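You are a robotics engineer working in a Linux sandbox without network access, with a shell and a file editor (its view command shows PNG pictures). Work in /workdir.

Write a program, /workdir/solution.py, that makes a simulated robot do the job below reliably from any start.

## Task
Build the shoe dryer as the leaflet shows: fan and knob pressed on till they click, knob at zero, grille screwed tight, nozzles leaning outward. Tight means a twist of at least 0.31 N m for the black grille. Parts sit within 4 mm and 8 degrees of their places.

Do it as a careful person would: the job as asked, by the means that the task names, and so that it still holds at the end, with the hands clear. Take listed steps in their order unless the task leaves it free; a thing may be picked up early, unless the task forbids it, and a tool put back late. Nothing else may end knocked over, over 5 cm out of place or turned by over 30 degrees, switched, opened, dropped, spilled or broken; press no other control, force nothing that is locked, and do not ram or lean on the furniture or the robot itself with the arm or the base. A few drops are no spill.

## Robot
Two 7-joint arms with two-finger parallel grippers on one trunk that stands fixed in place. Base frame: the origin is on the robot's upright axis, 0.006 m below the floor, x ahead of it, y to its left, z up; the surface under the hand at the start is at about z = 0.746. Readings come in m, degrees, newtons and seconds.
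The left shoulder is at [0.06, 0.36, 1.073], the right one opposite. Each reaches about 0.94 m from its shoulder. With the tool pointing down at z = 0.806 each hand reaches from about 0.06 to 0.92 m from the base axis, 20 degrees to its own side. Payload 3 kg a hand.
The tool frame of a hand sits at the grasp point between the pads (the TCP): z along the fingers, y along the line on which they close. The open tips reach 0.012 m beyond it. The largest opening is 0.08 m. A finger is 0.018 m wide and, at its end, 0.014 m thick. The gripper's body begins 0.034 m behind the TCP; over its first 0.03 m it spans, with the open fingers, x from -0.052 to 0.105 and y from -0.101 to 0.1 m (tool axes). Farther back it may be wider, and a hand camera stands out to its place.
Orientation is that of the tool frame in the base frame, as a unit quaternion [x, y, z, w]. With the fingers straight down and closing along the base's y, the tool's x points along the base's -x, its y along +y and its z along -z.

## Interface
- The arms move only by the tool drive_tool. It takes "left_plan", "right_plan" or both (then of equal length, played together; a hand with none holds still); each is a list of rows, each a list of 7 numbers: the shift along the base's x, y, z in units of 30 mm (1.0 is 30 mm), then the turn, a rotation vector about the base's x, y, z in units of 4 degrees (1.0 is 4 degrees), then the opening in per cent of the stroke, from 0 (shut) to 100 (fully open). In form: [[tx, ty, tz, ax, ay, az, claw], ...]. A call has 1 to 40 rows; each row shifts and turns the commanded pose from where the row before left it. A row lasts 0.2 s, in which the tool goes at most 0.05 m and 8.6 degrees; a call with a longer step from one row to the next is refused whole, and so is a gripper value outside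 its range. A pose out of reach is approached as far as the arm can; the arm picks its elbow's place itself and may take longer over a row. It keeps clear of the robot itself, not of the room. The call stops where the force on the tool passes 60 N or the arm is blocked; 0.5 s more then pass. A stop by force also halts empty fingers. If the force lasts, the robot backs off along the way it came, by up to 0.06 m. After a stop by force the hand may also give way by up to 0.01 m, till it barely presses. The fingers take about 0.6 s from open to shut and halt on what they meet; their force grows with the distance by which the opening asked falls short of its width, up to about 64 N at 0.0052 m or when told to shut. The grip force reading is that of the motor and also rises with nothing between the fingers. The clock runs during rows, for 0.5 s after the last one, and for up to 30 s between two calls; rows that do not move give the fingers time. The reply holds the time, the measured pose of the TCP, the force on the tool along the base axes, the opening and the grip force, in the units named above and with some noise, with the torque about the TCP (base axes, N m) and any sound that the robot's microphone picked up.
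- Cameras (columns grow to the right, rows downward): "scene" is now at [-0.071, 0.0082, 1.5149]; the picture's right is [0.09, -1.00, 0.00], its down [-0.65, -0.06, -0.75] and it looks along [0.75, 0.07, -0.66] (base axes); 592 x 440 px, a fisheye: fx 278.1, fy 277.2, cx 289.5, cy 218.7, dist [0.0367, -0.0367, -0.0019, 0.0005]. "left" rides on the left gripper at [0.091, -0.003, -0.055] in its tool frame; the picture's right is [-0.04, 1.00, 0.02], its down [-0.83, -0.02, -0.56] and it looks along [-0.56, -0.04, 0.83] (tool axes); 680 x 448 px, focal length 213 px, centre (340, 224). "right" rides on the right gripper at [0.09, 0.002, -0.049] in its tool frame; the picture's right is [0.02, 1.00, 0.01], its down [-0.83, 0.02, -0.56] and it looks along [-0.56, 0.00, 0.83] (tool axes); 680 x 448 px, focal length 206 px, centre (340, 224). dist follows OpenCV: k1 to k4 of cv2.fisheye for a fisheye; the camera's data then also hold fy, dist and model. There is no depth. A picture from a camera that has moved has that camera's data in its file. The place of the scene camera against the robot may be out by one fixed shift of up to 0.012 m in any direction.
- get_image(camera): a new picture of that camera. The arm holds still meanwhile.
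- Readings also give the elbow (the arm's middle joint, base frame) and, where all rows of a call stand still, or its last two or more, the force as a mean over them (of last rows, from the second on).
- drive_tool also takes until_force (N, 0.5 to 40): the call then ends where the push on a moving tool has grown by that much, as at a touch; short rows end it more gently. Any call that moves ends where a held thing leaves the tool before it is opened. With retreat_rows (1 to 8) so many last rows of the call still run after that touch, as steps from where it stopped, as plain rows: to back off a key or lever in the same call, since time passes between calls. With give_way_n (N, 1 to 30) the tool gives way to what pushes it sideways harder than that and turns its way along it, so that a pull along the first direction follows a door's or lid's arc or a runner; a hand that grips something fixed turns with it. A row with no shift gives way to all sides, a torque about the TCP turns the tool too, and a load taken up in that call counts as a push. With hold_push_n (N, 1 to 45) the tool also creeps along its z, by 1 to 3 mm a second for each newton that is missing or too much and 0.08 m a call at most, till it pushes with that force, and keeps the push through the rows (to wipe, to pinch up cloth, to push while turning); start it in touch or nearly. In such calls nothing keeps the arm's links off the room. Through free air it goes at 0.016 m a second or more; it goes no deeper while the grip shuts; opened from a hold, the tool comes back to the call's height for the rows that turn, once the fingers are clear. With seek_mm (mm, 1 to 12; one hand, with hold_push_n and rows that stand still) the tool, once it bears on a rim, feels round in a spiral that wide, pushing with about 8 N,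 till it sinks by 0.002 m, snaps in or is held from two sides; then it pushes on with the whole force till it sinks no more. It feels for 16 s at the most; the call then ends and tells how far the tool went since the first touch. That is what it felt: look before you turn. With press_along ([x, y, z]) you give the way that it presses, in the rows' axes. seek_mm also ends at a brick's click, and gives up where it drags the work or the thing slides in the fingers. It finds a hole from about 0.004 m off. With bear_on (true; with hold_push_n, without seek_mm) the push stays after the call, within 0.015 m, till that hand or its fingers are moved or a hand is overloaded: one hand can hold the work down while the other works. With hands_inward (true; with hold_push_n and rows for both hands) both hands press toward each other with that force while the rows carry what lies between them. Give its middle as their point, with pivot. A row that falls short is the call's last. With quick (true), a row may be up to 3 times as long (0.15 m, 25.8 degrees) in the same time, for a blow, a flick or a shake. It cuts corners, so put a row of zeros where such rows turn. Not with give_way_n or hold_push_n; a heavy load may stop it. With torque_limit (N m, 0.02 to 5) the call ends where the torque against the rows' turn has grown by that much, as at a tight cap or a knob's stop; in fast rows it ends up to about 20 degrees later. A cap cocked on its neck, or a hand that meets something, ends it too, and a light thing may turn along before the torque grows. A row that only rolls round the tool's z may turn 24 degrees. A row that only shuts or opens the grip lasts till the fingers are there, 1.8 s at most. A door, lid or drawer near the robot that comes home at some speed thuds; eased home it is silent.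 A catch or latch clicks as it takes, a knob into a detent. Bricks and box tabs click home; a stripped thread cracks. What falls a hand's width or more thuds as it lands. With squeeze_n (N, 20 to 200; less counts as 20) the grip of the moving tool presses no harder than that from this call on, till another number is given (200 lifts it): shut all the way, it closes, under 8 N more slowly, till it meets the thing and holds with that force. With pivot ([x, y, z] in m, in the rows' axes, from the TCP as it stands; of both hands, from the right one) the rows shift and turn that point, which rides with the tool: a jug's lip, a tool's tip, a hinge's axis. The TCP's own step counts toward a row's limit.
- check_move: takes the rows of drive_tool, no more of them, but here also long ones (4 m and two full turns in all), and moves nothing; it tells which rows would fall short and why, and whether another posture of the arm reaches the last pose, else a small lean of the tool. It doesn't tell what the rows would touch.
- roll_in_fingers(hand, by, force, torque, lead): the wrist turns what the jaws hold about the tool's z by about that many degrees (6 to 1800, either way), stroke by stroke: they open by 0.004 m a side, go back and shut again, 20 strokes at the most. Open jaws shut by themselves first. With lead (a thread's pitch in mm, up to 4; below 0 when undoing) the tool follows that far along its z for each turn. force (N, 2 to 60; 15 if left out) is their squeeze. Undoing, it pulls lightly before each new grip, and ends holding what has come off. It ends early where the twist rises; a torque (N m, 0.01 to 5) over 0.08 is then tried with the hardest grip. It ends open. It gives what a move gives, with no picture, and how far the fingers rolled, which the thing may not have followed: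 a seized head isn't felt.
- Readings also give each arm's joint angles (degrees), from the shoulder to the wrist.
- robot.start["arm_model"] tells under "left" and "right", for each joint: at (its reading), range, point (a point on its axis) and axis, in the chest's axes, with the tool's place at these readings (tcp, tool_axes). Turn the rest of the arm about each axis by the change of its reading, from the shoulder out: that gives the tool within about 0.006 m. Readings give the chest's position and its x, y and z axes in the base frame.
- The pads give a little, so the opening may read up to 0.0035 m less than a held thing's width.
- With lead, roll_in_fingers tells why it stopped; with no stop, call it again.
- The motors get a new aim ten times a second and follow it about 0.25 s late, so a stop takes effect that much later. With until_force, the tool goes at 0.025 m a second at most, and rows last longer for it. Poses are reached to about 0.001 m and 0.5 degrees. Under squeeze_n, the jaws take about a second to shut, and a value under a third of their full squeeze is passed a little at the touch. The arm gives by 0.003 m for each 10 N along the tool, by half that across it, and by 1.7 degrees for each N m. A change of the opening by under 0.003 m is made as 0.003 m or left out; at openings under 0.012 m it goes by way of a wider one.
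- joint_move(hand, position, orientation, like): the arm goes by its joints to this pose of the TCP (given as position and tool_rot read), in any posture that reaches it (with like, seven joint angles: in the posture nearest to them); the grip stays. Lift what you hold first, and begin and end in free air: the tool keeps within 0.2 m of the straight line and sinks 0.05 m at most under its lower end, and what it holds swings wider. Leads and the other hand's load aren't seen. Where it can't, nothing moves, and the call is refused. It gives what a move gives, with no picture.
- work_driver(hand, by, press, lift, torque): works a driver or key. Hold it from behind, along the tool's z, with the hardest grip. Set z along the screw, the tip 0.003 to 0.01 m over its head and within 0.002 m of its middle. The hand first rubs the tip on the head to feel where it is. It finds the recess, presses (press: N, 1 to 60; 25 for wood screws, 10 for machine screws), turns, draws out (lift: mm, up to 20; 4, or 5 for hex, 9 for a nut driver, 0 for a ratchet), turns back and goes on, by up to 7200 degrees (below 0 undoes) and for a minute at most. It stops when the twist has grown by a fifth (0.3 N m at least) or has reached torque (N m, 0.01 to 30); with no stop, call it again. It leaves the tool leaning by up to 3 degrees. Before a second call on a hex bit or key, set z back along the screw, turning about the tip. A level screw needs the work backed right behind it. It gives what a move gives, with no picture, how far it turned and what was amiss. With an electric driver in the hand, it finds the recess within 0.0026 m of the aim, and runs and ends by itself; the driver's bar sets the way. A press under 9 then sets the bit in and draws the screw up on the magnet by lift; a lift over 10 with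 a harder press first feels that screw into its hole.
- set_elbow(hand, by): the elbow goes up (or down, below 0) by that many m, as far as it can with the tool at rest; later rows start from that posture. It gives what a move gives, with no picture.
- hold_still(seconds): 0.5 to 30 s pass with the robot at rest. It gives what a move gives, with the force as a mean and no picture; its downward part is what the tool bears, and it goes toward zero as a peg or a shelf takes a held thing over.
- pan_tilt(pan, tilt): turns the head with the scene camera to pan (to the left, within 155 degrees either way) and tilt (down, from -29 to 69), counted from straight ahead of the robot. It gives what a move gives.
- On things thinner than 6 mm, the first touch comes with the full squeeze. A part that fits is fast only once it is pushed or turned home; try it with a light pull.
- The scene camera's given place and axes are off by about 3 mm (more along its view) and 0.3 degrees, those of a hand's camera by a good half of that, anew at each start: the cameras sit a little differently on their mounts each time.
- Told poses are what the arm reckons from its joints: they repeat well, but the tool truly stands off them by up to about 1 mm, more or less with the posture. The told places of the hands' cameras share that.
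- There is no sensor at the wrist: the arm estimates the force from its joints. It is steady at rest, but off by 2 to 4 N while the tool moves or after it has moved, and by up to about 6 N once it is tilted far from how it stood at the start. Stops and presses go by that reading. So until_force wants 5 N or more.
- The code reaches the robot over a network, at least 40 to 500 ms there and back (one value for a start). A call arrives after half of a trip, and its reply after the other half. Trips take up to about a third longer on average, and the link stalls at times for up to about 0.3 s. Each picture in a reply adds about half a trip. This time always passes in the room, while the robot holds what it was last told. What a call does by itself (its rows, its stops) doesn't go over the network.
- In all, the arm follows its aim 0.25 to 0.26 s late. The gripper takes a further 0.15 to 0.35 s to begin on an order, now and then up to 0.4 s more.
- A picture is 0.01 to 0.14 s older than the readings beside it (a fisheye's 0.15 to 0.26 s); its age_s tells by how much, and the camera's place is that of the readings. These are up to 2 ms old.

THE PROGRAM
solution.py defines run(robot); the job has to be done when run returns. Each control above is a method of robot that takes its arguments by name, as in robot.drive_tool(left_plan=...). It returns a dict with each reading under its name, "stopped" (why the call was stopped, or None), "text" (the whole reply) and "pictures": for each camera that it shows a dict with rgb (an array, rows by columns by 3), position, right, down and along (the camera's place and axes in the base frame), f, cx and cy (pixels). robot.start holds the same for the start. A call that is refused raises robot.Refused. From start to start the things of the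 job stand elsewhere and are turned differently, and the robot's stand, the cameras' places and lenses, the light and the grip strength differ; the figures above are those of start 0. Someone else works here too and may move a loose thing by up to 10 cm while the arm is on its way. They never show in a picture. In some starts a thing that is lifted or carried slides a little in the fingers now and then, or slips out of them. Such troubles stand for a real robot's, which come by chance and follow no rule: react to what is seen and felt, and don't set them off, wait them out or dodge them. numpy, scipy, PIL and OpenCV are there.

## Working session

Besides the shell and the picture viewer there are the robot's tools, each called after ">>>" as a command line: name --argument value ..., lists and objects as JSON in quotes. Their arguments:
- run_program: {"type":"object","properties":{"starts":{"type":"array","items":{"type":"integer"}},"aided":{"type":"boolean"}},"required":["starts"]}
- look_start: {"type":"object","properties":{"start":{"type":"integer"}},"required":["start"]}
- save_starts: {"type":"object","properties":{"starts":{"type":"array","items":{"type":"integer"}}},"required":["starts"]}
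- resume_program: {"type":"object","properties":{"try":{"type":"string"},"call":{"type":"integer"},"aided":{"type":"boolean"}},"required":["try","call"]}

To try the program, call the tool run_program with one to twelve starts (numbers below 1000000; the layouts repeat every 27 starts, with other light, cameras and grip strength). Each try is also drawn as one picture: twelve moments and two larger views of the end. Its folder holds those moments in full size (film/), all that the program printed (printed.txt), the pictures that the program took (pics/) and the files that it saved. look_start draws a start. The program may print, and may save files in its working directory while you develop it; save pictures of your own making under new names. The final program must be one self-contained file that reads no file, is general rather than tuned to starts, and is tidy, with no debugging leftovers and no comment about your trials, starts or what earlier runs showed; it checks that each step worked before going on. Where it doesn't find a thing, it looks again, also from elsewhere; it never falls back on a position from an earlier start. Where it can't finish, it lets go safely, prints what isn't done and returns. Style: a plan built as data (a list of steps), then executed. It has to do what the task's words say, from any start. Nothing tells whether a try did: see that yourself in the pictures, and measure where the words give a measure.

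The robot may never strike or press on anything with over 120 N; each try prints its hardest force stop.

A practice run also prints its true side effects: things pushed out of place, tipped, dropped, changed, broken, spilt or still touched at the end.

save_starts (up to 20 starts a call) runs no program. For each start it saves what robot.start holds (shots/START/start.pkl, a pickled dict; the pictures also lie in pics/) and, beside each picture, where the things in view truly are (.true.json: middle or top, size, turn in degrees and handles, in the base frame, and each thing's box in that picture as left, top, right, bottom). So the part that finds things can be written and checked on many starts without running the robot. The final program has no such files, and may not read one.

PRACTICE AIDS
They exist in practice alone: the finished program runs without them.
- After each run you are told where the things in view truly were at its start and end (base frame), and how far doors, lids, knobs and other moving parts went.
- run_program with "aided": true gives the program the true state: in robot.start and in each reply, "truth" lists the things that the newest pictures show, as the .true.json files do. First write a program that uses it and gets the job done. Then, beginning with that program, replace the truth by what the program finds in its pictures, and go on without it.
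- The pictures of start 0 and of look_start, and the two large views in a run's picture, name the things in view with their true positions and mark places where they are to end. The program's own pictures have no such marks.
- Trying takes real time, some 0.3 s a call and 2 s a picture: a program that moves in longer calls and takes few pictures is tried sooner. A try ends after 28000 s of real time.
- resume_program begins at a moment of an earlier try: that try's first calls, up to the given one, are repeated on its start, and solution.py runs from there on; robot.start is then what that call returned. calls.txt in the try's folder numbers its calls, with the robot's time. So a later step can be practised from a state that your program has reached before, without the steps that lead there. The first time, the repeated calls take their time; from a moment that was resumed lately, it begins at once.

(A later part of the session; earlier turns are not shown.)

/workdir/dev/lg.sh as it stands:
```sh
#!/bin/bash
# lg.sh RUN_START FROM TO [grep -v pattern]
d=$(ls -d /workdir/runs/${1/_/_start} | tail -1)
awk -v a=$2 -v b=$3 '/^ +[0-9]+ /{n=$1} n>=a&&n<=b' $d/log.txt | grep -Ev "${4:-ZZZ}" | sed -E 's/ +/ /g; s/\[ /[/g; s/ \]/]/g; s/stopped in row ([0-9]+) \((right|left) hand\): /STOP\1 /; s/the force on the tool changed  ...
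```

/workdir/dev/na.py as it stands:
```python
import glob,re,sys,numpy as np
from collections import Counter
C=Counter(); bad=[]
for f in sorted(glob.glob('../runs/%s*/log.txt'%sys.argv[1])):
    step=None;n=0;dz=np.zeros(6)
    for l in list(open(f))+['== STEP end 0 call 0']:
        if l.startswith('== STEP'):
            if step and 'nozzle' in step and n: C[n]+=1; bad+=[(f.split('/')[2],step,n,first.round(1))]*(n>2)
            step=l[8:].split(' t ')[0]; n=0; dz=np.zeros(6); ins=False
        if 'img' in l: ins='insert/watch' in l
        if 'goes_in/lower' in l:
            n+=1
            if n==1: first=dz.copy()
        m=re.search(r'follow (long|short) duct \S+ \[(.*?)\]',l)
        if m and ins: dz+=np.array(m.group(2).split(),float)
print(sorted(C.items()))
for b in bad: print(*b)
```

>>> run_program --starts '[169,170,171,172,173,174,175,176,177,178,179,180]'

```text
start 169: the program ran to its end; ended at 1140 s after 763 calls; force stops 0; side effects: none; picture: runs/067_start169/film.png
truly, at the start (base frame, m): shoe dryer base middle [0.72, 0.126, 0.781], turned -91.0 degrees; short black duct middle [0.799, -0.099, 0.788], turned -37.0 degrees; teal nozzle middle [0.836, 0.488, 0.799], turned 69.0 degrees; short black duct middle [0.833, -0.28, 0.788], turned -52.0 degrees; teal nozzle middle [0.74, 0.487, 0.799], turned -127.0 degrees; long white duct middle [0.903, -0.079, 0.816], turned 132.0 degrees; teal nozzle middle [0.839, 0.331, 0.799], turned -91.0 degrees; long white duct middle [0.847, -0.194, 0.816], turned -92.0 degrees; teal nozzle middle [0.737, 0.343, 0.799], turned 2.0 degrees; yellow charcoal cartridge middle [0.93, -0.303, 0.754], turned 6.0 degrees; yellow charcoal cartridge middle [0.702, -0.262, 0.773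], turned -84.0 degrees; blue filter middle [0.603, 0.446, 0.757], turned 150.0 degrees; white fan wheel middle [0.719, -0.154, 0.762], turned -84.0 degrees; black grille middle [0.622, 0.327, 0.766], turned 59.0 degrees; orange timer knob middle [0.689, 0.392, 0.758], turned -180.0 degrees; nozzle board middle [0.716, 0.388, 0.752], turned -91.0 degrees
truly, at the end (base frame, m): shoe dryer base middle [0.72, 0.125, 0.781], turned -91.0 degrees; short black duct middle [0.648, 0.208, 0.837], turned -91.0 degrees; teal nozzle middle [0.791, 0.029, 0.963], turned -91.0 degrees; short black duct middle [0.646, 0.044, 0.837], turned 89.0 degrees; teal nozzle middle [0.794, 0.22, 0.963], turned 89.0 degrees; long white duct middle [0.791, 0.042, 0.866], turned 90.0 degrees; teal nozzle middle [0.647, 0.221, 0.906], turned 89.0 degrees; long white duct middle [0.794, 0.207, 0.866], turned 89.0 degrees; teal nozzle middle [0.646, 0.03, 0.906], turned -90.0 degrees; yellow charcoal cartridge middle [0.718, 0.043, 0.791], turned -73.0 degrees; yellow charcoal cartridge middle [0.721, 0.208, 0.791], turned -77.0 degrees; blue filter middle [0.719, 0.126, 0.806], turned 117.0 degrees; black grille middle [0.72, 0.125, 0.816], turned -80.0 degrees; orange timer knob middle [0.64, 0.126, 0.807], turned -90.0 degrees
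[413] second cartridge: the part has left the fingers
[437] second cartridge: the cartridge is turned another way than it seemed
[763] The shoe dryer is built.
[763] time 1139.8 cpu 142

start 170: the program ran to its end; ended at 852 s after 602 calls; force stops 0; side effects: none; picture: runs/067_start170/film.png
truly, at the start (base frame, m): shoe dryer base middle [0.688, 0.002, 0.775], turned -81.0 degrees; short black duct middle [0.868, -0.179, 0.782], turned -121.0 degrees; teal nozzle middle [0.78, 0.444, 0.785], turned 109.0 degrees; short black duct middle [0.823, -0.231, 0.782], turned -178.0 degrees; teal nozzle middle [0.658, 0.373, 0.792], turned 117.0 degrees; long white duct middle [0.856, -0.343, 0.81], turned 149.0 degrees; teal nozzle middle [0.776, 0.313, 0.792], turned -63.0 degrees; long white duct middle [0.865, -0.271, 0.81], turned 90.0 degrees; teal nozzle middle [0.681, 0.26, 0.792], turned 152.0 degrees; yellow charcoal cartridge middle [0.786, -0.389, 0.749], turned 12.0 degrees; yellow charcoal cartridge middle [0.644, -0.334, 0.768], turned -83.0 degrees; blue filter middle [0.547, 0.366, 0.751], turned 103.0 degrees; white fan wheel middle [0.659, -0.229, 0.757], turned -83.0 degrees; black grille middle [0.582, 0.2, 0.76], turned 112.0 degrees; orange timer knob middle [0.58, 0.275, 0.752], turned 160.0 degrees; nozzle board middle [0.641, 0.304, 0.746], turned -63.0 degrees
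truly, at the end (base frame, m): shoe dryer base middle [0.687, 0.001, 0.775], turned -81.0 degrees; short black duct middle [0.629, -0.089, 0.83], turned 99.0 degrees; teal nozzle middle [0.631, -0.102, 0.897], turned -81.0 degrees; short black duct middle [0.604, 0.069, 0.83], turned 99.0 degrees; teal nozzle middle [0.743, 0.104, 0.953], turned 99.0 degrees; long white duct middle [0.745, 0.092, 0.858], turned 99.0 degrees; teal nozzle middle [0.603, 0.081, 0.897], turned 99.0 degrees; long white duct middle [0.769, -0.067, 0.858], turned 99.0 degrees; teal nozzle middle [0.771, -0.08, 0.953], turned -81.0 degrees; yellow charcoal cartridge middle [0.699, -0.078, 0.785], turned 27.0 degrees; yellow charcoal cartridge middle [0.674, 0.08, 0.785], turned 4.0 degrees; blue filter middle [0.686, 0.001, 0.8], turned 59.0 degrees; black grille middle [0.687, 0.001, 0.809], turned 112.0 degrees; orange timer knob middle [0.61, -0.011, 0.801], turned -80.0 degrees
[602] The shoe dryer is built.
[602] time 851.5 cpu 129

start 171: the program ran to its end; ended at 823 s after 564 calls; force stops 0; side effects: none; picture: runs/067_start171/film.png
truly, at the start (base frame, m): shoe dryer base middle [0.632, 0.213, 0.788], turned 1.0 degrees; short black duct middle [0.766, 0.022, 0.795], turned -43.0 degrees; teal nozzle middle [0.759, 0.55, 0.806], turned 100.0 degrees; short black duct middle [0.692, -0.242, 0.767], turned 171.0 degrees; teal nozzle middle [0.669, 0.674, 0.771], turned 95.0 degrees; long white duct middle [0.792, -0.072, 0.823], turned 154.0 degrees; teal nozzle middle [0.777, 0.448, 0.806], turned -80.0 degrees; long white duct middle [0.703, -0.082, 0.823], turned 108.0 degrees; teal nozzle middle [0.709, 0.436, 0.806], turned -80.0 degrees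; yellow charcoal cartridge middle [0.634, -0.14, 0.781], turned -92.0 degrees; yellow charcoal cartridge middle [0.572, -0.137, 0.781], turned -92.0 degrees; blue filter middle [0.502, 0.514, 0.763], turned 26.0 degrees; white fan wheel middle [0.605, -0.034, 0.77], turned -92.0 degrees; black grille middle [0.616, 0.403, 0.774], turned -152.0 degrees; orange timer knob middle [0.613, 0.514, 0.765], turned 45.0 degrees; duct board middle [0.679, -0.075, 0.759], turned -92.0 degrees
truly, at the end (base frame, m): shoe dryer base middle [0.632, 0.214, 0.788], turned 1.0 degrees; short black duct middle [0.553, 0.14, 0.844], turned 1.0 degrees; teal nozzle middle [0.726, 0.287, 0.969], turned 1.0 degrees; short black duct middle [0.716, 0.144, 0.844], turned -179.0 degrees; teal nozzle middle [0.54, 0.14, 0.912], turned 180.0 degrees; long white duct middle [0.713, 0.288, 0.873], turned 2.0 degrees; teal nozzle middle [0.729, 0.144, 0.912], turned 1.0 degrees; long white duct middle [0.55, 0.284, 0.873], turned -179.0 degrees; teal nozzle middle [0.536, 0.284, 0.969], turned -179.0 degrees; yellow charcoal cartridge middle [0.714, 0.215, 0.798], turned -126.0 degrees; yellow charcoal cartridge middle [0.551, 0.212, 0.798], turned -105.0 degrees; blue filter middle [0.633, 0.213, 0.813], turned 2.0 degrees; black grille middle [0.632, 0.214, 0.823], turned 116.0 degrees; orange timer knob middle [0.634, 0.135, 0.815], turned 2.0 degrees
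[564] The shoe dryer is built.
[564] time 823.0 cpu 131

start 172: the program ran to its end; ended at 956 s after 602 calls; force stops 0; side effects: none; picture: runs/067_start172/film.png
truly, at the start (base frame, m): shoe dryer base middle [0.702, 0.073, 0.784], turned -89.0 degrees; short black duct middle [0.739, -0.191, 0.791], turned 92.0 degrees; teal nozzle middle [0.809, 0.447, 0.802], turned -3.0 degrees; short black duct middle [0.772, -0.256, 0.791], turned -69.0 degrees; teal nozzle middle [0.694, 0.418, 0.802], turned -155.0 degrees; long white duct middle [0.83, -0.21, 0.819], turned 77.0 degrees; teal nozzle middle [0.804, 0.281, 0.802], turned -91.0 degrees; long white duct middle [0.748, -0.12, 0.811], turned -134.0 degrees; teal nozzle middle [0.726, 0.282, 0.802], turned -91.0 degrees; yellow charcoal cartridge middle [0.756, -0.325, 0.777], turned -20.0 degrees; yellow charcoal cartridge middle [0.609, -0.31, 0.777], turned -88.0 degrees; blue filter middle [0.532, 0.426, 0.761], turned -146.0 degrees; white fan wheel middle [0.633, -0.208, 0.766], turned -88.0 degrees; black grille middle [0.595, 0.295, 0.77], turned 152.0 degrees; orange timer knob middle [0.605, 0.387, 0.762], turned -24.0 degrees; nozzle board middle [0.681, 0.339, 0.756], turned -91.0 degrees
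truly, at the end (base frame, m): shoe dryer base middle [0.701, 0.07, 0.784], turned -90.0 degrees; short black duct middle [0.63, 0.149, 0.839], turned 91.0 degrees; teal nozzle middle [0.771, -0.022, 0.96], turned -90.0 degrees; short black duct middle [0.631, -0.009, 0.839], turned -90.0 degrees; teal nozzle middle [0.771, 0.162, 0.96], turned 90.0 degrees; long white duct middle [0.771, -0.009, 0.867], turned 90.0 degrees; teal nozzle middle [0.63, 0.162, 0.905], turned 90.0 degrees; long white duct middle [0.771, 0.15, 0.867], turned -89.0 degrees; teal nozzle middle [0.631, -0.023, 0.905], turned -89.0 degrees; yellow charcoal cartridge middle [0.701, 0.15, 0.794], turned -7.0 degrees; yellow charcoal cartridge middle [0.701, -0.01, 0.794], turned -10.0 degrees; blue filter middle [0.702, 0.07, 0.809], turned 171.0 degrees; black grille middle [0.701, 0.07, 0.818], turned -177.0 degrees; orange timer knob middle [0.624, 0.07, 0.81], turned -89.0 degrees
[602] The shoe dryer is built.
[602] time 956.1 cpu 110

start 173: the program ran to its end; ended at 1303 s after 829 calls; force stops 0; side effects: none; picture: runs/067_start173/film.png
truly, at the start (base frame, m): shoe dryer base middle [0.634, 0.004, 0.781], turned -91.0 degrees; short black duct middle [0.722, -0.326, 0.787], turned -180.0 degrees; teal nozzle middle [0.812, 0.391, 0.798], turned 45.0 degrees; short black duct middle [0.669, -0.389, 0.787], turned 122.0 degrees; teal nozzle middle [0.741, 0.339, 0.799], turned 96.0 degrees; long white duct middle [0.828, -0.208, 0.808], turned 80.0 degrees; teal nozzle middle [0.832, 0.237, 0.799], turned -84.0 degrees; long white duct middle [0.787, -0.386, 0.815], turned -110.0 degrees; teal nozzle middle [0.754, 0.228, 0.799], turned -84.0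 degrees; yellow charcoal cartridge middle [0.727, -0.405, 0.773], turned 149.0 degrees; yellow charcoal cartridge middle [0.556, -0.365, 0.773], turned -95.0 degrees; blue filter middle [0.578, 0.343, 0.757], turned -176.0 degrees; white fan wheel middle [0.593, -0.265, 0.763], turned -95.0 degrees; black grille middle [0.63, 0.213, 0.766], turned -56.0 degrees; orange timer knob middle [0.672, 0.326, 0.758], turned 112.0 degrees; duct board middle [0.663, -0.309, 0.752], turned -95.0 degrees
truly, at the end (base frame, m): shoe dryer base middle [0.634, 0.004, 0.781], turned -91.0 degrees; short black duct middle [0.562, -0.074, 0.835], turned 89.0 degrees; teal nozzle middle [0.702, -0.09, 0.957], turned -91.0 degrees; short black duct middle [0.566, 0.085, 0.835], turned 89.0 degrees; teal nozzle middle [0.707, 0.094, 0.957], turned 88.0 degrees; long white duct middle [0.703, -0.078, 0.863], turned 89.0 degrees; teal nozzle middle [0.566, 0.098, 0.902], turned 89.0 degrees; long white duct middle [0.707, 0.081, 0.863], turned -91.0 degrees; teal nozzle middle [0.562, -0.087, 0.902], turned -91.0 degrees; yellow charcoal cartridge middle [0.632, -0.077, 0.79], turned -78.0 degrees; yellow charcoal cartridge middle [0.636, 0.083, 0.79], turned -13.0 degrees; blue filter middle [0.635, 0.003, 0.805], turned 168.0 degrees; black grille middle [0.634, 0.004, 0.814], turned 19.0 degrees; orange timer knob middle [0.557, 0.006, 0.806], turned -92.0 degrees
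[471] first short duct: the part has left the fingers
[571] first low nozzle: the part is not yet off its peg
[710] second low nozzle: the part has left the fingers
[740] second low nozzle: the part has left the fingers
[829] The shoe dryer is built.
[829] time 1303.3 cpu 172

start 174: the program ran to its end; ended at 960 s after 636 calls; force stops 0; side effects: none; picture: runs/067_start174/film.png
truly, at the start (base frame, m): shoe dryer base middle [0.631, 0.068, 0.783], turned -90.0 degrees; short black duct middle [0.666, -0.198, 0.79], turned -41.0 degrees; teal nozzle middle [0.76, 0.375, 0.801], turned 83.0 degrees; short black duct middle [0.748, -0.065, 0.758], turned 162.0 degrees; teal nozzle middle [0.685, 0.384, 0.801], turned 83.0 degrees; long white duct middle [0.655, -0.133, 0.817], turned -42.0 degrees; teal nozzle middle [0.747, 0.268, 0.801], turned -97.0 degrees; long white duct middle [0.797, -0.326, 0.81], turned 47.0 degrees; teal nozzle middle [0.652, 0.262, 0.801], turned 158.0 degrees; yellow charcoal cartridge middle [0.794, -0.17, 0.768], turned -39.0 degrees; yellow charcoal cartridge middle [0.54, -0.277, 0.776], turned -90.0 degrees; blue filter middle [0.523, 0.44, 0.76], turned -6.0 degrees; white fan wheel middle [0.567, -0.175, 0.765], turned -90.0 degrees; black grille middle [0.479, 0.255, 0.766], turned -19.0 degrees; orange timer knob middle [0.612, 0.398, 0.761], turned -167.0 degrees; duct board middle [0.642, -0.212, 0.754], turned -90.0 degrees
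truly, at the end (base frame, m): shoe dryer base middle [0.623, 0.062, 0.783], turned -90.0 degrees; short black duct middle [0.552, 0.141, 0.838], turned 90.0 degrees; teal nozzle middle [0.552, 0.154, 0.904], turned 90.0 degrees; short black duct middle [0.552, -0.018, 0.838], turned -90.0 degrees; teal nozzle middle [0.552, -0.031, 0.904], turned -90.0 degrees; long white duct middle [0.694, 0.141, 0.866], turned -91.0 degrees; teal nozzle middle [0.693, -0.032, 0.96], turned -90.0 degrees; long white duct middle [0.693, -0.019, 0.866], turned 90.0 degrees; teal nozzle middle [0.694, 0.154, 0.96], turned 89.0 degrees; yellow charcoal cartridge middle [0.623, 0.142, 0.792], turned -124.0 degrees; yellow charcoal cartridge middle [0.623, -0.018, 0.792], turned -25.0 degrees; blue filter middle [0.623, 0.062, 0.808], turned -57.0 degrees; black grille middle [0.623, 0.062, 0.817], turned 88.0 degrees; orange timer knob middle [0.546, 0.062, 0.809], turned -90.0 degrees
[636] The shoe dryer is built.
[636] time 959.8 cpu 140

start 175: the program ran to its end; ended at 968 s after 622 calls; force stops 0; side effects: none; picture: runs/067_start175/film.png
truly, at the start (base frame, m): shoe dryer base middle [0.635, 0.095, 0.783], turned -179.0 degrees; short black duct middle [0.909, -0.304, 0.757], turned 77.0 degrees; teal nozzle middle [0.815, 0.457, 0.801], turned 56.0 degrees; short black duct middle [0.834, -0.099, 0.789], turned -67.0 degrees; teal nozzle middle [0.705, 0.468, 0.801], turned 20.0 degrees; long white duct middle [0.717, -0.161, 0.818], turned 159.0 degrees; teal nozzle middle [0.797, 0.304, 0.801], turned -87.0 degrees; long white duct middle [0.785, -0.205, 0.818], turned -69.0 degrees; teal nozzle middle [0.724, 0.3, 0.801], turned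 -87.0 degrees; yellow charcoal cartridge middle [0.715, -0.275, 0.775], turned 100.0 degrees; yellow charcoal cartridge middle [0.598, -0.239, 0.775], turned -93.0 degrees; blue filter middle [0.592, 0.469, 0.759], turned -173.0 degrees; white fan wheel middle [0.632, -0.135, 0.764], turned -93.0 degrees; black grille middle [0.564, 0.272, 0.768], turned 77.0 degrees; orange timer knob middle [0.629, 0.393, 0.76], turned -114.0 degrees; duct board middle [0.706, -0.177, 0.753], turned -93.0 degrees
truly, at the end (base frame, m): shoe dryer base middle [0.635, 0.095, 0.783], turned -179.0 degrees; short black duct middle [0.552, 0.167, 0.839], turned 0.0 degrees; teal nozzle middle [0.73, 0.024, 0.964], turned 0.0 degrees; short black duct middle [0.716, 0.168, 0.839], turned 1.0 degrees; teal nozzle middle [0.541, 0.021, 0.964], turned -180.0 degrees; long white duct middle [0.718, 0.023, 0.868], turned -180.0 degrees; teal nozzle middle [0.539, 0.167, 0.907], turned -180.0 degrees; long white duct middle [0.554, 0.022, 0.868], turned 0.0 degrees; teal nozzle middle [0.73, 0.168, 0.907], turned 1.0 degrees; yellow charcoal cartridge middle [0.716, 0.096, 0.792], turned 58.0 degrees; yellow charcoal cartridge middle [0.552, 0.095, 0.792], turned -80.0 degrees; blue filter middle [0.635, 0.095, 0.808], turned 147.0 degrees; black grille middle [0.635, 0.095, 0.817], turned 75.0 degrees; orange timer knob middle [0.634, 0.174, 0.809], turned -179.0 degrees
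[622] The shoe dryer is built.
[622] time 968.1 cpu 148

start 176: the program ran to its end; ended at 915 s after 626 calls; force stops 0; side effects: none; picture: runs/067_start176/film.png
truly, at the start (base frame, m): shoe dryer base middle [0.66, 0.11, 0.785], turned -82.0 degrees; short black duct middle [0.732, -0.152, 0.792], turned 59.0 degrees; teal nozzle middle [0.726, 0.625, 0.762], turned 148.0 degrees; short black duct middle [0.706, -0.067, 0.792], turned -21.0 degrees; teal nozzle middle [0.623, 0.483, 0.804], turned 50.0 degrees; long white duct middle [0.759, -0.235, 0.821], turned -101.0 degrees; teal nozzle middle [0.727, 0.332, 0.804], turned -93.0 degrees; long white duct middle [0.839, -0.1, 0.821], turned -96.0 degrees; teal nozzle middle [0.631, 0.322, 0.804], turned 12.0 degrees; yellow charcoal cartridge middle [0.802, -0.222, 0.778], turned 124.0 degrees; yellow charcoal cartridge middle [0.604, -0.234, 0.778], turned -83.0 degrees; blue filter middle [0.497, 0.474, 0.761], turned 167.0 degrees; white fan wheel middle [0.619, -0.124, 0.766], turned -83.0 degrees; black grille middle [0.524, 0.33, 0.77], turned -30.0 degrees; orange timer knob middle [0.585, 0.415, 0.762], turned 157.0 degrees; duct board middle [0.701, -0.153, 0.755], turned -83.0 degrees
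truly, at the end (base frame, m): shoe dryer base middle [0.662, 0.11, 0.785], turned -83.0 degrees; short black duct middle [0.578, 0.184, 0.843], turned 97.0 degrees; teal nozzle middle [0.576, 0.197, 0.912], turned 98.0 degrees; short black duct middle [0.599, 0.018, 0.843], turned -83.0 degrees; teal nozzle middle [0.747, 0.022, 0.97], turned -83.0 degrees; long white duct middle [0.724, 0.202, 0.872], turned -83.0 degrees; teal nozzle middle [0.601, 0.005, 0.912], turned -83.0 degrees; long white duct middle [0.745, 0.036, 0.872], turned -83.0 degrees; teal nozzle middle [0.723, 0.215, 0.97], turned 96.0 degrees; yellow charcoal cartridge middle [0.672, 0.027, 0.795], turned 106.0 degrees; yellow charcoal cartridge middle [0.652, 0.193, 0.795], turned -156.0 degrees; blue filter middle [0.662, 0.109, 0.811], turned 140.0 degrees; black grille middle [0.662, 0.11, 0.82], turned -12.0 degrees; orange timer knob middle [0.582, 0.1, 0.812], turned -83.0 degrees; nozzle board middle [0.62, 0.395, 0.756], turned -93.0 degrees
[626] The shoe dryer is built.
[626] time 914.5 cpu 119

start 177: the program ran to its end; ended at 1365 s after 752 calls; force stops 0; side effects: none; picture: runs/067_start177/film.png
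truly, at the start (base frame, m): shoe dryer base middle [0.675, 0.061, 0.78], turned -85.0 degrees; short black duct middle [0.802, -0.312, 0.787], turned -80.0 degrees; teal nozzle middle [0.734, 0.453, 0.798], turned 107.0 degrees; short black duct middle [0.755, -0.306, 0.787], turned 70.0 degrees; teal nozzle middle [0.664, 0.432, 0.798], turned 107.0 degrees; long white duct middle [0.815, -0.219, 0.816], turned 176.0 degrees; teal nozzle middle [0.768, 0.342, 0.798], turned -73.0 degrees; long white duct middle [0.748, -0.13, 0.816], turned 11.0 degrees; teal nozzle middle [0.685, 0.303, 0.798], turned 20.0 degrees; yellow charcoal cartridge middle [0.701, -0.294, 0.773], turned 97.0 degrees; yellow charcoal cartridge middle [0.592, -0.295, 0.773], turned -88.0 degrees; blue filter middle [0.533, 0.467, 0.756], turned 35.0 degrees; white fan wheel middle [0.618, -0.189, 0.762], turned -88.0 degrees; black grille middle [0.551, 0.252, 0.765], turned 39.0 degrees; orange timer knob middle [0.646, 0.338, 0.757], turned -145.0 degrees; nozzle board middle [0.639, 0.364, 0.751], turned -73.0 degrees
truly, at the end (base frame, m): shoe dryer base middle [0.677, 0.06, 0.78], turned -86.0 degrees; short black duct middle [0.599, 0.136, 0.837], turned -86.0 degrees; teal nozzle middle [0.611, -0.04, 0.905], turned -86.0 degrees; short black duct middle [0.61, -0.027, 0.837], turned 94.0 degrees; teal nozzle middle [0.598, 0.149, 0.905], turned 94.0 degrees; long white duct middle [0.744, 0.147, 0.866], turned 94.0 degrees; teal nozzle middle [0.743, 0.16, 0.963], turned 94.0 degrees; long white duct middle [0.755, -0.016, 0.866], turned 94.0 degrees; teal nozzle middle [0.756, -0.029, 0.963], turned -86.0 degrees; yellow charcoal cartridge middle [0.683, -0.023, 0.79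], turned 5.0 degrees; yellow charcoal cartridge middle [0.671, 0.142, 0.79], turned -39.0 degrees; blue filter middle [0.677, 0.061, 0.806], turned -18.0 degrees; black grille middle [0.677, 0.06, 0.815], turned 32.0 degrees; orange timer knob middle [0.597, 0.054, 0.807], turned -86.0 degrees
[613] second short duct: the part is not yet off its peg
[752] The shoe dryer is built.
[752] time 1365.1 cpu 128

start 178: the program ran to its end; ended at 1322 s after 673 calls; force stops 0; side effects: none; picture: runs/067_start178/film.png
truly, at the start (base frame, m): shoe dryer base middle [0.674, 0.244, 0.788], turned -83.0 degrees; short black duct middle [0.726, 0.0, 0.795], turned -156.0 degrees; teal nozzle middle [0.702, 0.642, 0.806], turned 43.0 degrees; short black duct middle [0.729, -0.086, 0.795], turned 12.0 degrees; teal nozzle middle [0.614, 0.613, 0.806], turned 28.0 degrees; long white duct middle [0.843, 0.011, 0.823], turned -108.0 degrees; teal nozzle middle [0.757, 0.504, 0.806], turned -73.0 degrees; long white duct middle [0.856, -0.073, 0.823], turned 54.0 degrees; teal nozzle middle [0.699, 0.458, 0.806], turned 105.0 degrees; yellow charcoal cartridge middle [0.782, -0.031, 0.781], turned -59.0 degrees; yellow charcoal cartridge middle [0.624, -0.111, 0.781], turned -79.0 degrees; blue filter middle [0.44, 0.611, 0.761], turned -139.0 degrees; white fan wheel middle [0.631, -0.004, 0.77], turned -79.0 degrees; black grille middle [0.581, 0.422, 0.773], turned 168.0 degrees; orange timer knob middle [0.605, 0.554, 0.765], turned 32.0 degrees; duct board middle [0.713, -0.026, 0.759], turned -79.0 degrees
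truly, at the end (base frame, m): shoe dryer base middle [0.674, 0.244, 0.788], turned -83.0 degrees; short black duct middle [0.592, 0.315, 0.844], turned -83.0 degrees; teal nozzle middle [0.733, 0.348, 0.968], turned 97.0 degrees; short black duct middle [0.613, 0.155, 0.844], turned -83.0 degrees; teal nozzle middle [0.756, 0.16, 0.968], turned -83.0 degrees; long white duct middle [0.735, 0.335, 0.872], turned 98.0 degrees; teal nozzle middle [0.59, 0.328, 0.912], turned 97.0 degrees; long white duct middle [0.755, 0.173, 0.872], turned 97.0 degrees; teal nozzle middle [0.614, 0.142, 0.912], turned -83.0 degrees; yellow charcoal cartridge middle [0.685, 0.163, 0.798], turned 8.0 degrees; yellow charcoal cartridge middle [0.663, 0.325, 0.798], turned -127.0 degrees; blue filter middle [0.674, 0.244, 0.813], turned 101.0 degrees; black grille middle [0.674, 0.244, 0.822], turned 11.0 degrees; orange timer knob middle [0.596, 0.234, 0.814], turned -83.0 degrees; nozzle board middle [0.629, 0.521, 0.759], turned -73.0 degrees
[121] grille: the left hand has met something
[673] The shoe dryer is built.
[673] time 1321.8 cpu 155

start 179: the program ran to its end; ended at 1372 s after 641 calls; force stops 0; side effects: none; picture: runs/067_start179/film.png
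truly, at the start (base frame, m): shoe dryer base middle [0.7, 0.027, 0.778], turned -98.0 degrees; short black duct middle [0.855, -0.376, 0.753], turned -109.0 degrees; teal nozzle middle [0.842, 0.375, 0.796], turned 80.0 degrees; short black duct middle [0.813, -0.194, 0.784], turned -94.0 degrees; teal nozzle middle [0.771, 0.388, 0.796], turned 80.0 degrees; long white duct middle [0.788, -0.267, 0.812], turned 28.0 degrees; teal nozzle middle [0.822, 0.263, 0.796], turned -100.0 degrees; long white duct middle [0.724, -0.354, 0.812], turned 100.0 degrees; teal nozzle middle [0.751, 0.276, 0.796], turned -100.0 degrees; yellow charcoal cartridge middle [0.732, -0.296, 0.77], turned 36.0 degrees; yellow charcoal cartridge middle [0.562, -0.303, 0.77], turned -98.0 degrees; blue filter middle [0.696, 0.439, 0.755], turned 35.0 degrees; white fan wheel middle [0.604, -0.205, 0.76], turned -98.0 degrees; black grille middle [0.607, 0.243, 0.764], turned 42.0 degrees; orange timer knob middle [0.692, 0.361, 0.756], turned 33.0 degrees; duct board middle [0.673, -0.252, 0.749], turned -98.0 degrees
truly, at the end (base frame, m): shoe dryer base middle [0.7, 0.027, 0.778], turned -98.0 degrees; short black duct middle [0.619, -0.042, 0.833], turned -97.0 degrees; teal nozzle middle [0.643, 0.129, 0.9], turned 82.0 degrees; short black duct middle [0.641, 0.116, 0.833], turned -98.0 degrees; teal nozzle middle [0.618, -0.055, 0.9], turned -97.0 degrees; long white duct middle [0.782, 0.097, 0.861], turned 82.0 degrees; teal nozzle middle [0.784, 0.11, 0.956], turned 82.0 degrees; long white duct middle [0.76, -0.062, 0.861], turned -97.0 degrees; teal nozzle middle [0.759, -0.075, 0.956], turned -97.0 degrees; yellow charcoal cartridge middle [0.69, -0.053, 0.787],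 turned -44.0 degrees; yellow charcoal cartridge middle [0.711, 0.107, 0.787], turned -44.0 degrees; blue filter middle [0.701, 0.027, 0.803], turned 0.0 degrees; black grille middle [0.7, 0.027, 0.812], turned 10.0 degrees; orange timer knob middle [0.624, 0.038, 0.804], turned -98.0 degrees
[641] The shoe dryer is built.
[641] time 1371.7 cpu 121

start 180: the program ran to its end; ended at 1161 s after 676 calls; force stops 0; side effects: none; picture: runs/067_start180/film.png
truly, at the start (base frame, m): shoe dryer base middle [0.617, 0.132, 0.781], turned 4.0 degrees; short black duct middle [0.882, -0.052, 0.755], turned 130.0 degrees; teal nozzle middle [0.848, 0.476, 0.798], turned -21.0 degrees; short black duct middle [0.69, -0.184, 0.787], turned -177.0 degrees; teal nozzle middle [0.772, 0.454, 0.798], turned 83.0 degrees; long white duct middle [0.75, -0.099, 0.816], turned -52.0 degrees; teal nozzle middle [0.827, 0.335, 0.798], turned -97.0 degrees; long white duct middle [0.808, -0.201, 0.816], turned -44.0 degrees; teal nozzle middle [0.758, 0.344, 0.798], turned -97.0 degrees; yellow charcoal cartridge middle [0.626, -0.24, 0.773], turned -93.0 degrees; yellow charcoal cartridge middle [0.565, -0.237, 0.773], turned -93.0 degrees; blue filter middle [0.583, 0.521, 0.754], turned -125.0 degrees; white fan wheel middle [0.599, -0.134, 0.762], turned -93.0 degrees; black grille middle [0.507, 0.383, 0.758], turned -14.0 degrees; orange timer knob middle [0.682, 0.429, 0.757], turned -77.0 degrees; duct board middle [0.673, -0.176, 0.751], turned -93.0 degrees
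truly, at the end (base frame, m): shoe dryer base middle [0.618, 0.132, 0.781], turned 3.0 degrees; short black duct middle [0.704, 0.064, 0.837], turned 3.0 degrees; teal nozzle middle [0.519, 0.199, 0.962], turned -177.0 degrees; short black duct middle [0.541, 0.055, 0.837], turned -177.0 degrees; teal nozzle middle [0.71, 0.209, 0.962], turned 3.0 degrees; long white duct middle [0.697, 0.208, 0.865], turned 3.0 degrees; teal nozzle middle [0.528, 0.055, 0.905], turned -177.0 degrees; long white duct middle [0.533, 0.2, 0.865], turned 3.0 degrees; teal nozzle middle [0.717, 0.064, 0.905], turned 3.0 degrees; yellow charcoal cartridge middle [0.7, 0.136, 0.79], turned -161.0 degrees; yellow charcoal cartridge middle [0.536, 0.128, 0.79], turned -98.0 degrees; blue filter middle [0.619, 0.132, 0.806], turned -28.0 degrees; black grille middle [0.618, 0.132, 0.815], turned 13.0 degrees; orange timer knob middle [0.623, 0.053, 0.807], turned 3.0 degrees
[149] filter: the part has left the fingers
[373] second cartridge: the part has left the fingers
[375] withdrawing: the part has left the fingers
[676] The shoe dryer is built.
[676] time 1161.1 cpu 126
```

```bash
cd /workdir/dev; cp -r ../src ../src_bak_067; W=150 ./lg.sh 067_178 114 122; python3 na.py 067; grep -n "draw\b" ../runs/067_start174/log.txt | head -3 | cut -c1-120; grep -B3 "follow base" ../runs/067_start174/log.txt | awk '/follow base/{s=$0; gsub(/[\[\]]/," ",s); split(s,a," "); if (a[4]*a[4]+a[5]*a[5]>5) print p"\n"$0} {p=$0}' | cut -c1-120
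```

```text
 114 img left approach/watch/look
 follow grille 0.51 [-0.3 -0.3 -0.2 -0. 0. -0.1] 
 115 t218 L approach/reach/drive 1 [-0.3 -0.1 -17.2] -> [577.3 421.4 806.9] F [-0.7 -2. 3.] Tz 0.08 w21.6 E14
 116 t220 L approach/lower/drive 4 [-0.2 -0. -18.1] until_force=6 -> [577. 420.9 790.7] F [-1.7 -1.9 7.3] Tz 0.0 w21.6 E18
 short 2.0
 117 t221 L approach/lower/drive 1 [-0.5 0.4 -2.] until_force=6 -> [577. 420.9 790.6] F [-2.3 -2. 11.5] Tz -0.01 w21.6 E18
 short 1.9
 118 img left approach/watch/look
 follow grille 0.47 [0.4 -0.1 -0.2 -0. -0. 0.1] 
 119 t223 L take_hold/close_on/grip 1 [0. 0. 0.] -> [576.8 422. 790.8] F [-2. 0.1 15.6] Tz -0.08 w11.4 E17
 120 img left lifts_alone/watch/look
 held grille 0.55 0.5 [-0. -0.4 0. 0. -0. 0.1] 
 121 t226 L lifts_alone/reach/drive 3 [-0.2 0.8 17.1] -> [576.2 422.9 803.8] F [0. -0.6 2.7] Tz 0.0 w11.4 E14
!! grille: the left hand has met something
== STEP grille 1 call 121 t 225.7 cpu 75
 122 t228 L carry/travel/drive 4 [0. 0. 82.4] -> [576.3 423.1 886.2] F [-0.9 -0.9 1.7] Tz -0.01 w11.4 E1
[(1, 42), (2, 4), (6, 1), (10, 1)]
067_start173 first low nozzle 1 call 571 10 [0. 0. 0. 0. 0. 0.]
067_start177 first high nozzle 0 call 405 6 [-0.2  0.  -0.4  0.1 -0.3 -0.6]
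922:  636 t960 L withdraw/park/straighten joint 1 [0 0 0] hand=left position=[0.34, 0.37912483748142445, 1.09] orientati
  188 img right gauge/watch/look
      follow base 0.66 [-8.1 -6.7 -0.1  0.   0.  -0.4]  
```

```bash
cd /workdir/dev; W=130 ./lg.sh 067_174 176 189; echo; for d in ../runs/067_*; do grep -A1 "click/gauge/watch\|gauge/watch/look" $d/log.txt | grep "follow base" | head -7 | awk '{s=$0; gsub(/[\[\]]/," ",s); split(s,a," "); printf "%.1f ", sqrt(a[4]*a[4]+a[5]*a[5])} END{print ""}'; done
```

```text
 176 t254 R carry/travel/drive 4 [-29. -78.9 55.1] -> [448.7 175.5 855.1] F [0.1 0.7 -1.4] Tz 0.01 w11.2 E52
 177 t256 R carry/travel/drive 6 [183.3 -106.4 24.7] -> [632.3 69.2 879.3] F [0.1 -0.9 0.2] Tz -0.03 w11.2 E40
 178 t257 R travel/reach/drive 1 [0.1 0. -13.] -> [632.7 68.7 866.5] F [-1.1 0.1 0.2] Tz 0.11 w11.2 E40
 179 img right insert/watch/look
 held grille 0.68 0.66 [-0.3 0.1 -0.1 0.1 -0. -0.2] 
 follow base 0.72 [-0.1 0.1 -0.1 0. 0. 0.1] 
 180 t259 R insert/reach/drive 2 [-0.3 -0. -19.1] -> [632.6 69.6 847.4] F [1.6 -0.1 -0.2] Tz 0.15 w11.2 E40
 181 img right insert/watch/look
 held grille 0.67 0.62 [-0.2 -0.2 -0.1 -0. -0. 0.2] 
 follow base 0.72 [-0. -0.1 0.1 0. 0. -0.] 
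 182 t261 R goes_in/lower/drive 4 [-0.4 -0.1 -19.6] until_force=6 -> [632.6 69.3 841.3] F [-0.2 -1. -1.5] Tz 0.14 w11.2 E40 STOP3 
 short 13.4
 183 t276 R insert/goes_in/push 3 [0. 0. 0.] hold_push_n=7.8 seek_mm=4 -> [623.4 62.4 836.5] F [0.6 2.6 8.5] Tz -0.04 w11.2 E43 th
 184 t277 R insert/goes_in/bear 1 [-0.1 0.2 2.3] -> [623.4 62.4 836.5] F [2.4 2.1 5.6] Tz 0.04 w11.2 E42
 185 t278 R insert/goes_in/bear 1 [0.1 0.2 1.5] -> [623.4 62.4 836.5] F [3.8 3.2 1.6] Tz 0.03 w11.2 E42
 186 t280 R release/lift_off/grip 1 [0. 0. 0.] -> [623.3 62.5 836.5] F [0.9 1.5 -1.] Tz 0.03 w21.2 E42
 187 t281 R lift_off/back_out/drive 3 [-0. -0.2 32.2] -> [622.5 60.6 866.3] F [0.6 -0.7 -2.3] Tz -0.11 w21.2 E41
 188 img right gauge/watch/look
 follow base 0.66 [-8.1 -6.7 -0.1 0. 0. -0.4] 
 follow grille 0.64 [0. 0. -0.4 0.1 0. 0.7] 
 gauge 1.1
 189 t283 R fly/travel/drive 3 [-0. -0. 67.] -> [622.5 60.9 932.8] F [1. 0.1 -1.] Tz -0.02 w21.2 E38

0.4 0.1 0.4 0.3 0.3 0.0 0.3 
0.1 0.2 0.1 0.1 1.1 0.4 0.2 
0.2 0.2 0.3 0.1 0.1 0.5 0.1 
2.2 0.1 0.1 0.2 1.4 2.4 0.4 
0.4 0.3 0.3 0.1 0.1 0.4 0.4 
0.3 0.2 0.2 10.5 0.1 0.3 0.3 
0.1 0.2 0.1 0.4 0.2 0.2 0.4 
1.1 0.4 0.2 0.2 0.6 0.6 0.2 
0.2 0.3 0.4 0.3 0.3 0.5 0.0 
0.2 0.3 0.3 0.4 0.2 0.0 0.4 
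0.0 0.4 0.2 0.5 0.1 0.4 0.1 
0.2 0.1 0.1 0.6 0.2 0.1 0.1 
```

```bash
cd /workdir && grep -n "def reach" -A32 src/p4.py && cat dev/build.sh
```

```text
74:    def reach(self, hand, pose, pace=20, within=1.1):
75-        """Goes straight to a pose through free air, and makes up for what the arm falls short of it."""
76-        before = self.force(hand)
77-        for _ in range(3):
78-            miss = way(self.pose(hand), pose)
79-            if norm(miss * np.repeat((1, 1.5), 3)) < within:
80-                return
81-            if (before - self.force(hand)) @ miss[:3] > 12 * norm(miss[:3]):
82-                raise Setback(f"the {hand} hand has met something")
83-            stopped = self.drive(hand, pose, pace=pace)
84-            if stopped == LEANT or stopped and norm(way(self.pose(hand), pose)) > 4 + within:
85-                raise Setback(f"the {hand} arm stopped: {stopped}")
86-
87-    def lower(self, hand, pose, force=6):
88-        """Goes down to a pose till the tool touches something. Returns how far above the pose it stands."""
89-        self.idle[hand] = self.force(hand)
90-        if self.drive(hand, pose, pace=5, until_force=force) == LEANT:
91-            raise Setback(LEANT)
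92-        return self.height(hand, pose)
93-
94-    def weigh(self, hand):
95-        """The mean force on the tool at rest."""
96-        self.call("hold_still", seconds=1)
97-        return self.force(hand)
98-
99-    def push(self, hand, force, rows=3, **options):
100-        force = float(force + self.idle[hand][2])
101-        return self.play(hand, np.zeros((rows, 6)), hold_push_n=force, press_along=[0, 0, -1], **options)
102-
103-    def twist(self, hand, by):
104-        """Turns clockwise under a push. Returns whether the torque ended the turn."""
105-        rows = np.tile((0, 0, 0, 0, 0, -1.6), (int(by / 1.6) + 1, 1))
106-        return "torque" in (self.play(hand, rows, hold_push_n=20, torque_limit=0.55) or "")
#!/bin/sh
cd /workdir; cat src/p[0-9].py > dev/main.py
if [ "$1" = final ]; then cp dev/main.py solution.py; elif [ -n "$1" ]; then cat dev/main.py dev/hook.py > solution.py; [ "$1" != hook ] && cat dev/$1.py >> solution.py; fi; true
```

```bash
cd /workdir && sed -n 1,135p src/p4.py
```

```text
# ----------------------------------------------------------------------------------------------------- the robot

LEANT, STRUCK, SHORT = "the arm touched something", "passed its limit", "out of reach"
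DROPPED = "the part has left the fingers"


class Rig:
    """The robot's controls in terms of poses."""

    def __init__(self, robot):
        self.robot, self.reading = robot, robot.start
        self.mounts = {hand: np.eye(4) for hand in HANDS}
        self.asked = {hand: self.opening(hand) for hand in HANDS}
        self.aim = {hand: self.pose(hand) for hand in HANDS}  # the commanded pose, which the measured one wavers about
        self.idle = {hand: np.zeros(3) for hand in HANDS}     # what the force reads without a touch
        self.clicked = False

    def call(self, control, **arguments):
        try:
            reply = getattr(self.robot, control)(**arguments)
        except self.robot.Refused as refusal:
            raise Setback(f"{control} was refused: {refusal}") from refusal
        self.reading = {**self.reading, **reply}
        heard = reply["text"].partition("heard:")[2].partition("\n")[0]
        self.clicked |= "snap" in heard or "click" in heard
        return reply

    def pose(self, hand):
        return tool_pose(self.reading, hand)

    def height(self, hand, pose):
        """How far the tool stands above a pose."""
        return self.pose(hand)[2, 3] - pose[2, 3]

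    def opening(self, hand):
        return self.reading[hand + "_gripper_width"] * 1000

    def force(self, hand):
        return np.array(self.reading[hand + "_contact_force"])

    def look(self, hand):
        return View(hand, self.call("get_image", camera=hand)["pictures"][hand], self.reading, self.mounts)

    def play(self, hand, changes, **options):
        """Drives the tool by rows of shifts and turns. Returns why it was stopped or fell short, if it did."""
        claw = float(min(100, self.asked[hand] / 0.8))
        rows = [[*map(float, change / np.repeat((30, 4), 3)), claw] for change in changes]
        for first in range(0, len(rows), 40):
            reply = self.call("drive_tool", **{hand + "_plan": rows[first:first + 40]}, **options)
            lag = way(self.pose(hand), reduce(nudged, changes[first:first + 40], self.aim[hand]))
            self.aim[hand] = nudged(self.pose(hand), 0.75 * lag * (not reply["stopped"] and norm(lag) < 2))
            if "left the tool" in reply["text"]:
                self.call("hold_still", seconds=1)
                if not self.asked[hand] and self.opening(hand) < 5:
                    raise Setback(DROPPED)
            if "leant on" in reply["text"]:
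                return LEANT
            if reply["stopped"] or (SHORT in reply["text"] and norm(lag) > 5):
                return reply["stopped"] or SHORT
        return None

    def drive(self, hand, *poses, pace=40, **options):
        """Drives the tool through the poses at so many mm a row."""
        poses = np.array([self.aim[hand], *poses])
        legs = way(poses[:-1], poses[1:])
        times = np.cumsum([0, *np.maximum(norm(legs[:, :3], axis=1) / pace, norm(legs[:, 3:], axis=1) / 8) + 1e-6])
        at = np.interp(np.linspace(0, times[-1], int(times[-1]) + 2), times, np.arange(len(poses)))
        leg = np.minimum(at.astype(int), len(legs) - 1)
        stops = nudged(poses[leg], legs[leg] * (at - leg)[:, None])
        return self.play(hand, way(stops[:-1], stops[1:]), **options)

    def reach(self, hand, pose, pace=20, within=1.1):
        """Goes straight to a pose through free air, and makes up for what the arm falls short of it."""
        before = self.force(hand)
        for _ in range(3):
            miss = way(self.pose(hand), pose)
            if norm(miss * np.repeat((1, 1.5), 3)) < within:
                return
            if (before - self.force(hand)) @ miss[:3] > 12 * norm(miss[:3]):
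                raise Setback(f"the {hand} hand has met something")
            stopped = self.drive(hand, pose, pace=pace)
            if stopped == LEANT or stopped and norm(way(self.pose(hand), pose)) > 4 + within:
                raise Setback(f"the {hand} arm stopped: {stopped}")

    def lower(self, hand, pose, force=6):
        """Goes down to a pose till the tool touches something. Returns how far above the pose it stands."""
        self.idle[hand] = self.force(hand)
        if self.drive(hand, pose, pace=5, until_force=force) == LEANT:
            raise Setback(LEANT)
        return self.height(hand, pose)

    def weigh(self, hand):
        """The mean force on the tool at rest."""
        self.call("hold_still", seconds=1)
        return self.force(hand)

    def push(self, hand, force, rows=3, **options):
        force = float(force + self.idle[hand][2])
        return self.play(hand, np.zeros((rows, 6)), hold_push_n=force, press_along=[0, 0, -1], **options)

    def twist(self, hand, by):
        """Turns clockwise under a push. Returns whether the torque ended the turn."""
        rows = np.tile((0, 0, 0, 0, 0, -1.6), (int(by / 1.6) + 1, 1))
        return "torque" in (self.play(hand, rows, hold_push_n=20, torque_limit=0.55) or "")

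    def bear(self, hand, force):
        """Goes from a touch to a push of so many newtons straight down, or back to a touch. Returns the change asked for."""
        total = np.zeros(6)
        for _ in range(6):
            excess = self.force(hand) - self.idle[hand] - (0, 0, force)
            if norm(excess) < 3 or (not force and excess[2] < 2):
                break
            change = np.append(np.clip(excess * (0.08, 0.08, 0.26), -5, 12), (0, 0, 0))
            self.play(hand, [change])
            total += change
        return total

    def grip(self, hand, opening):
        self.asked[hand] = opening
        self.play(hand, np.zeros((1, 6)))

    def raise_elbow(self, hand):
        """Swings the elbow back up if it has strayed to a side."""
        top = links(hand, posture(hand, self.pose(hand))[0])[0][:3, 3]
        stray = top - np.multiply(self.reading[hand + "_elbow"], 1000)
        if norm(stray) > 70 and stray[2] > 10:
            self.call("set_elbow", hand=hand, by=float(stray[2] / 1000))

    def straighten(self, hand, pose):
        """Goes by the joints to a pose close by, with the elbow right on top."""
        self.call("joint_move", hand=hand, position=(pose[:3, 3] / 1000).tolist(),
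                  orientation=Rotation.from_matrix(pose[:3, :3]).as_quat().tolist(),
                  like=np.insert(posture(hand, pose)[0], 2, 0).tolist())
```

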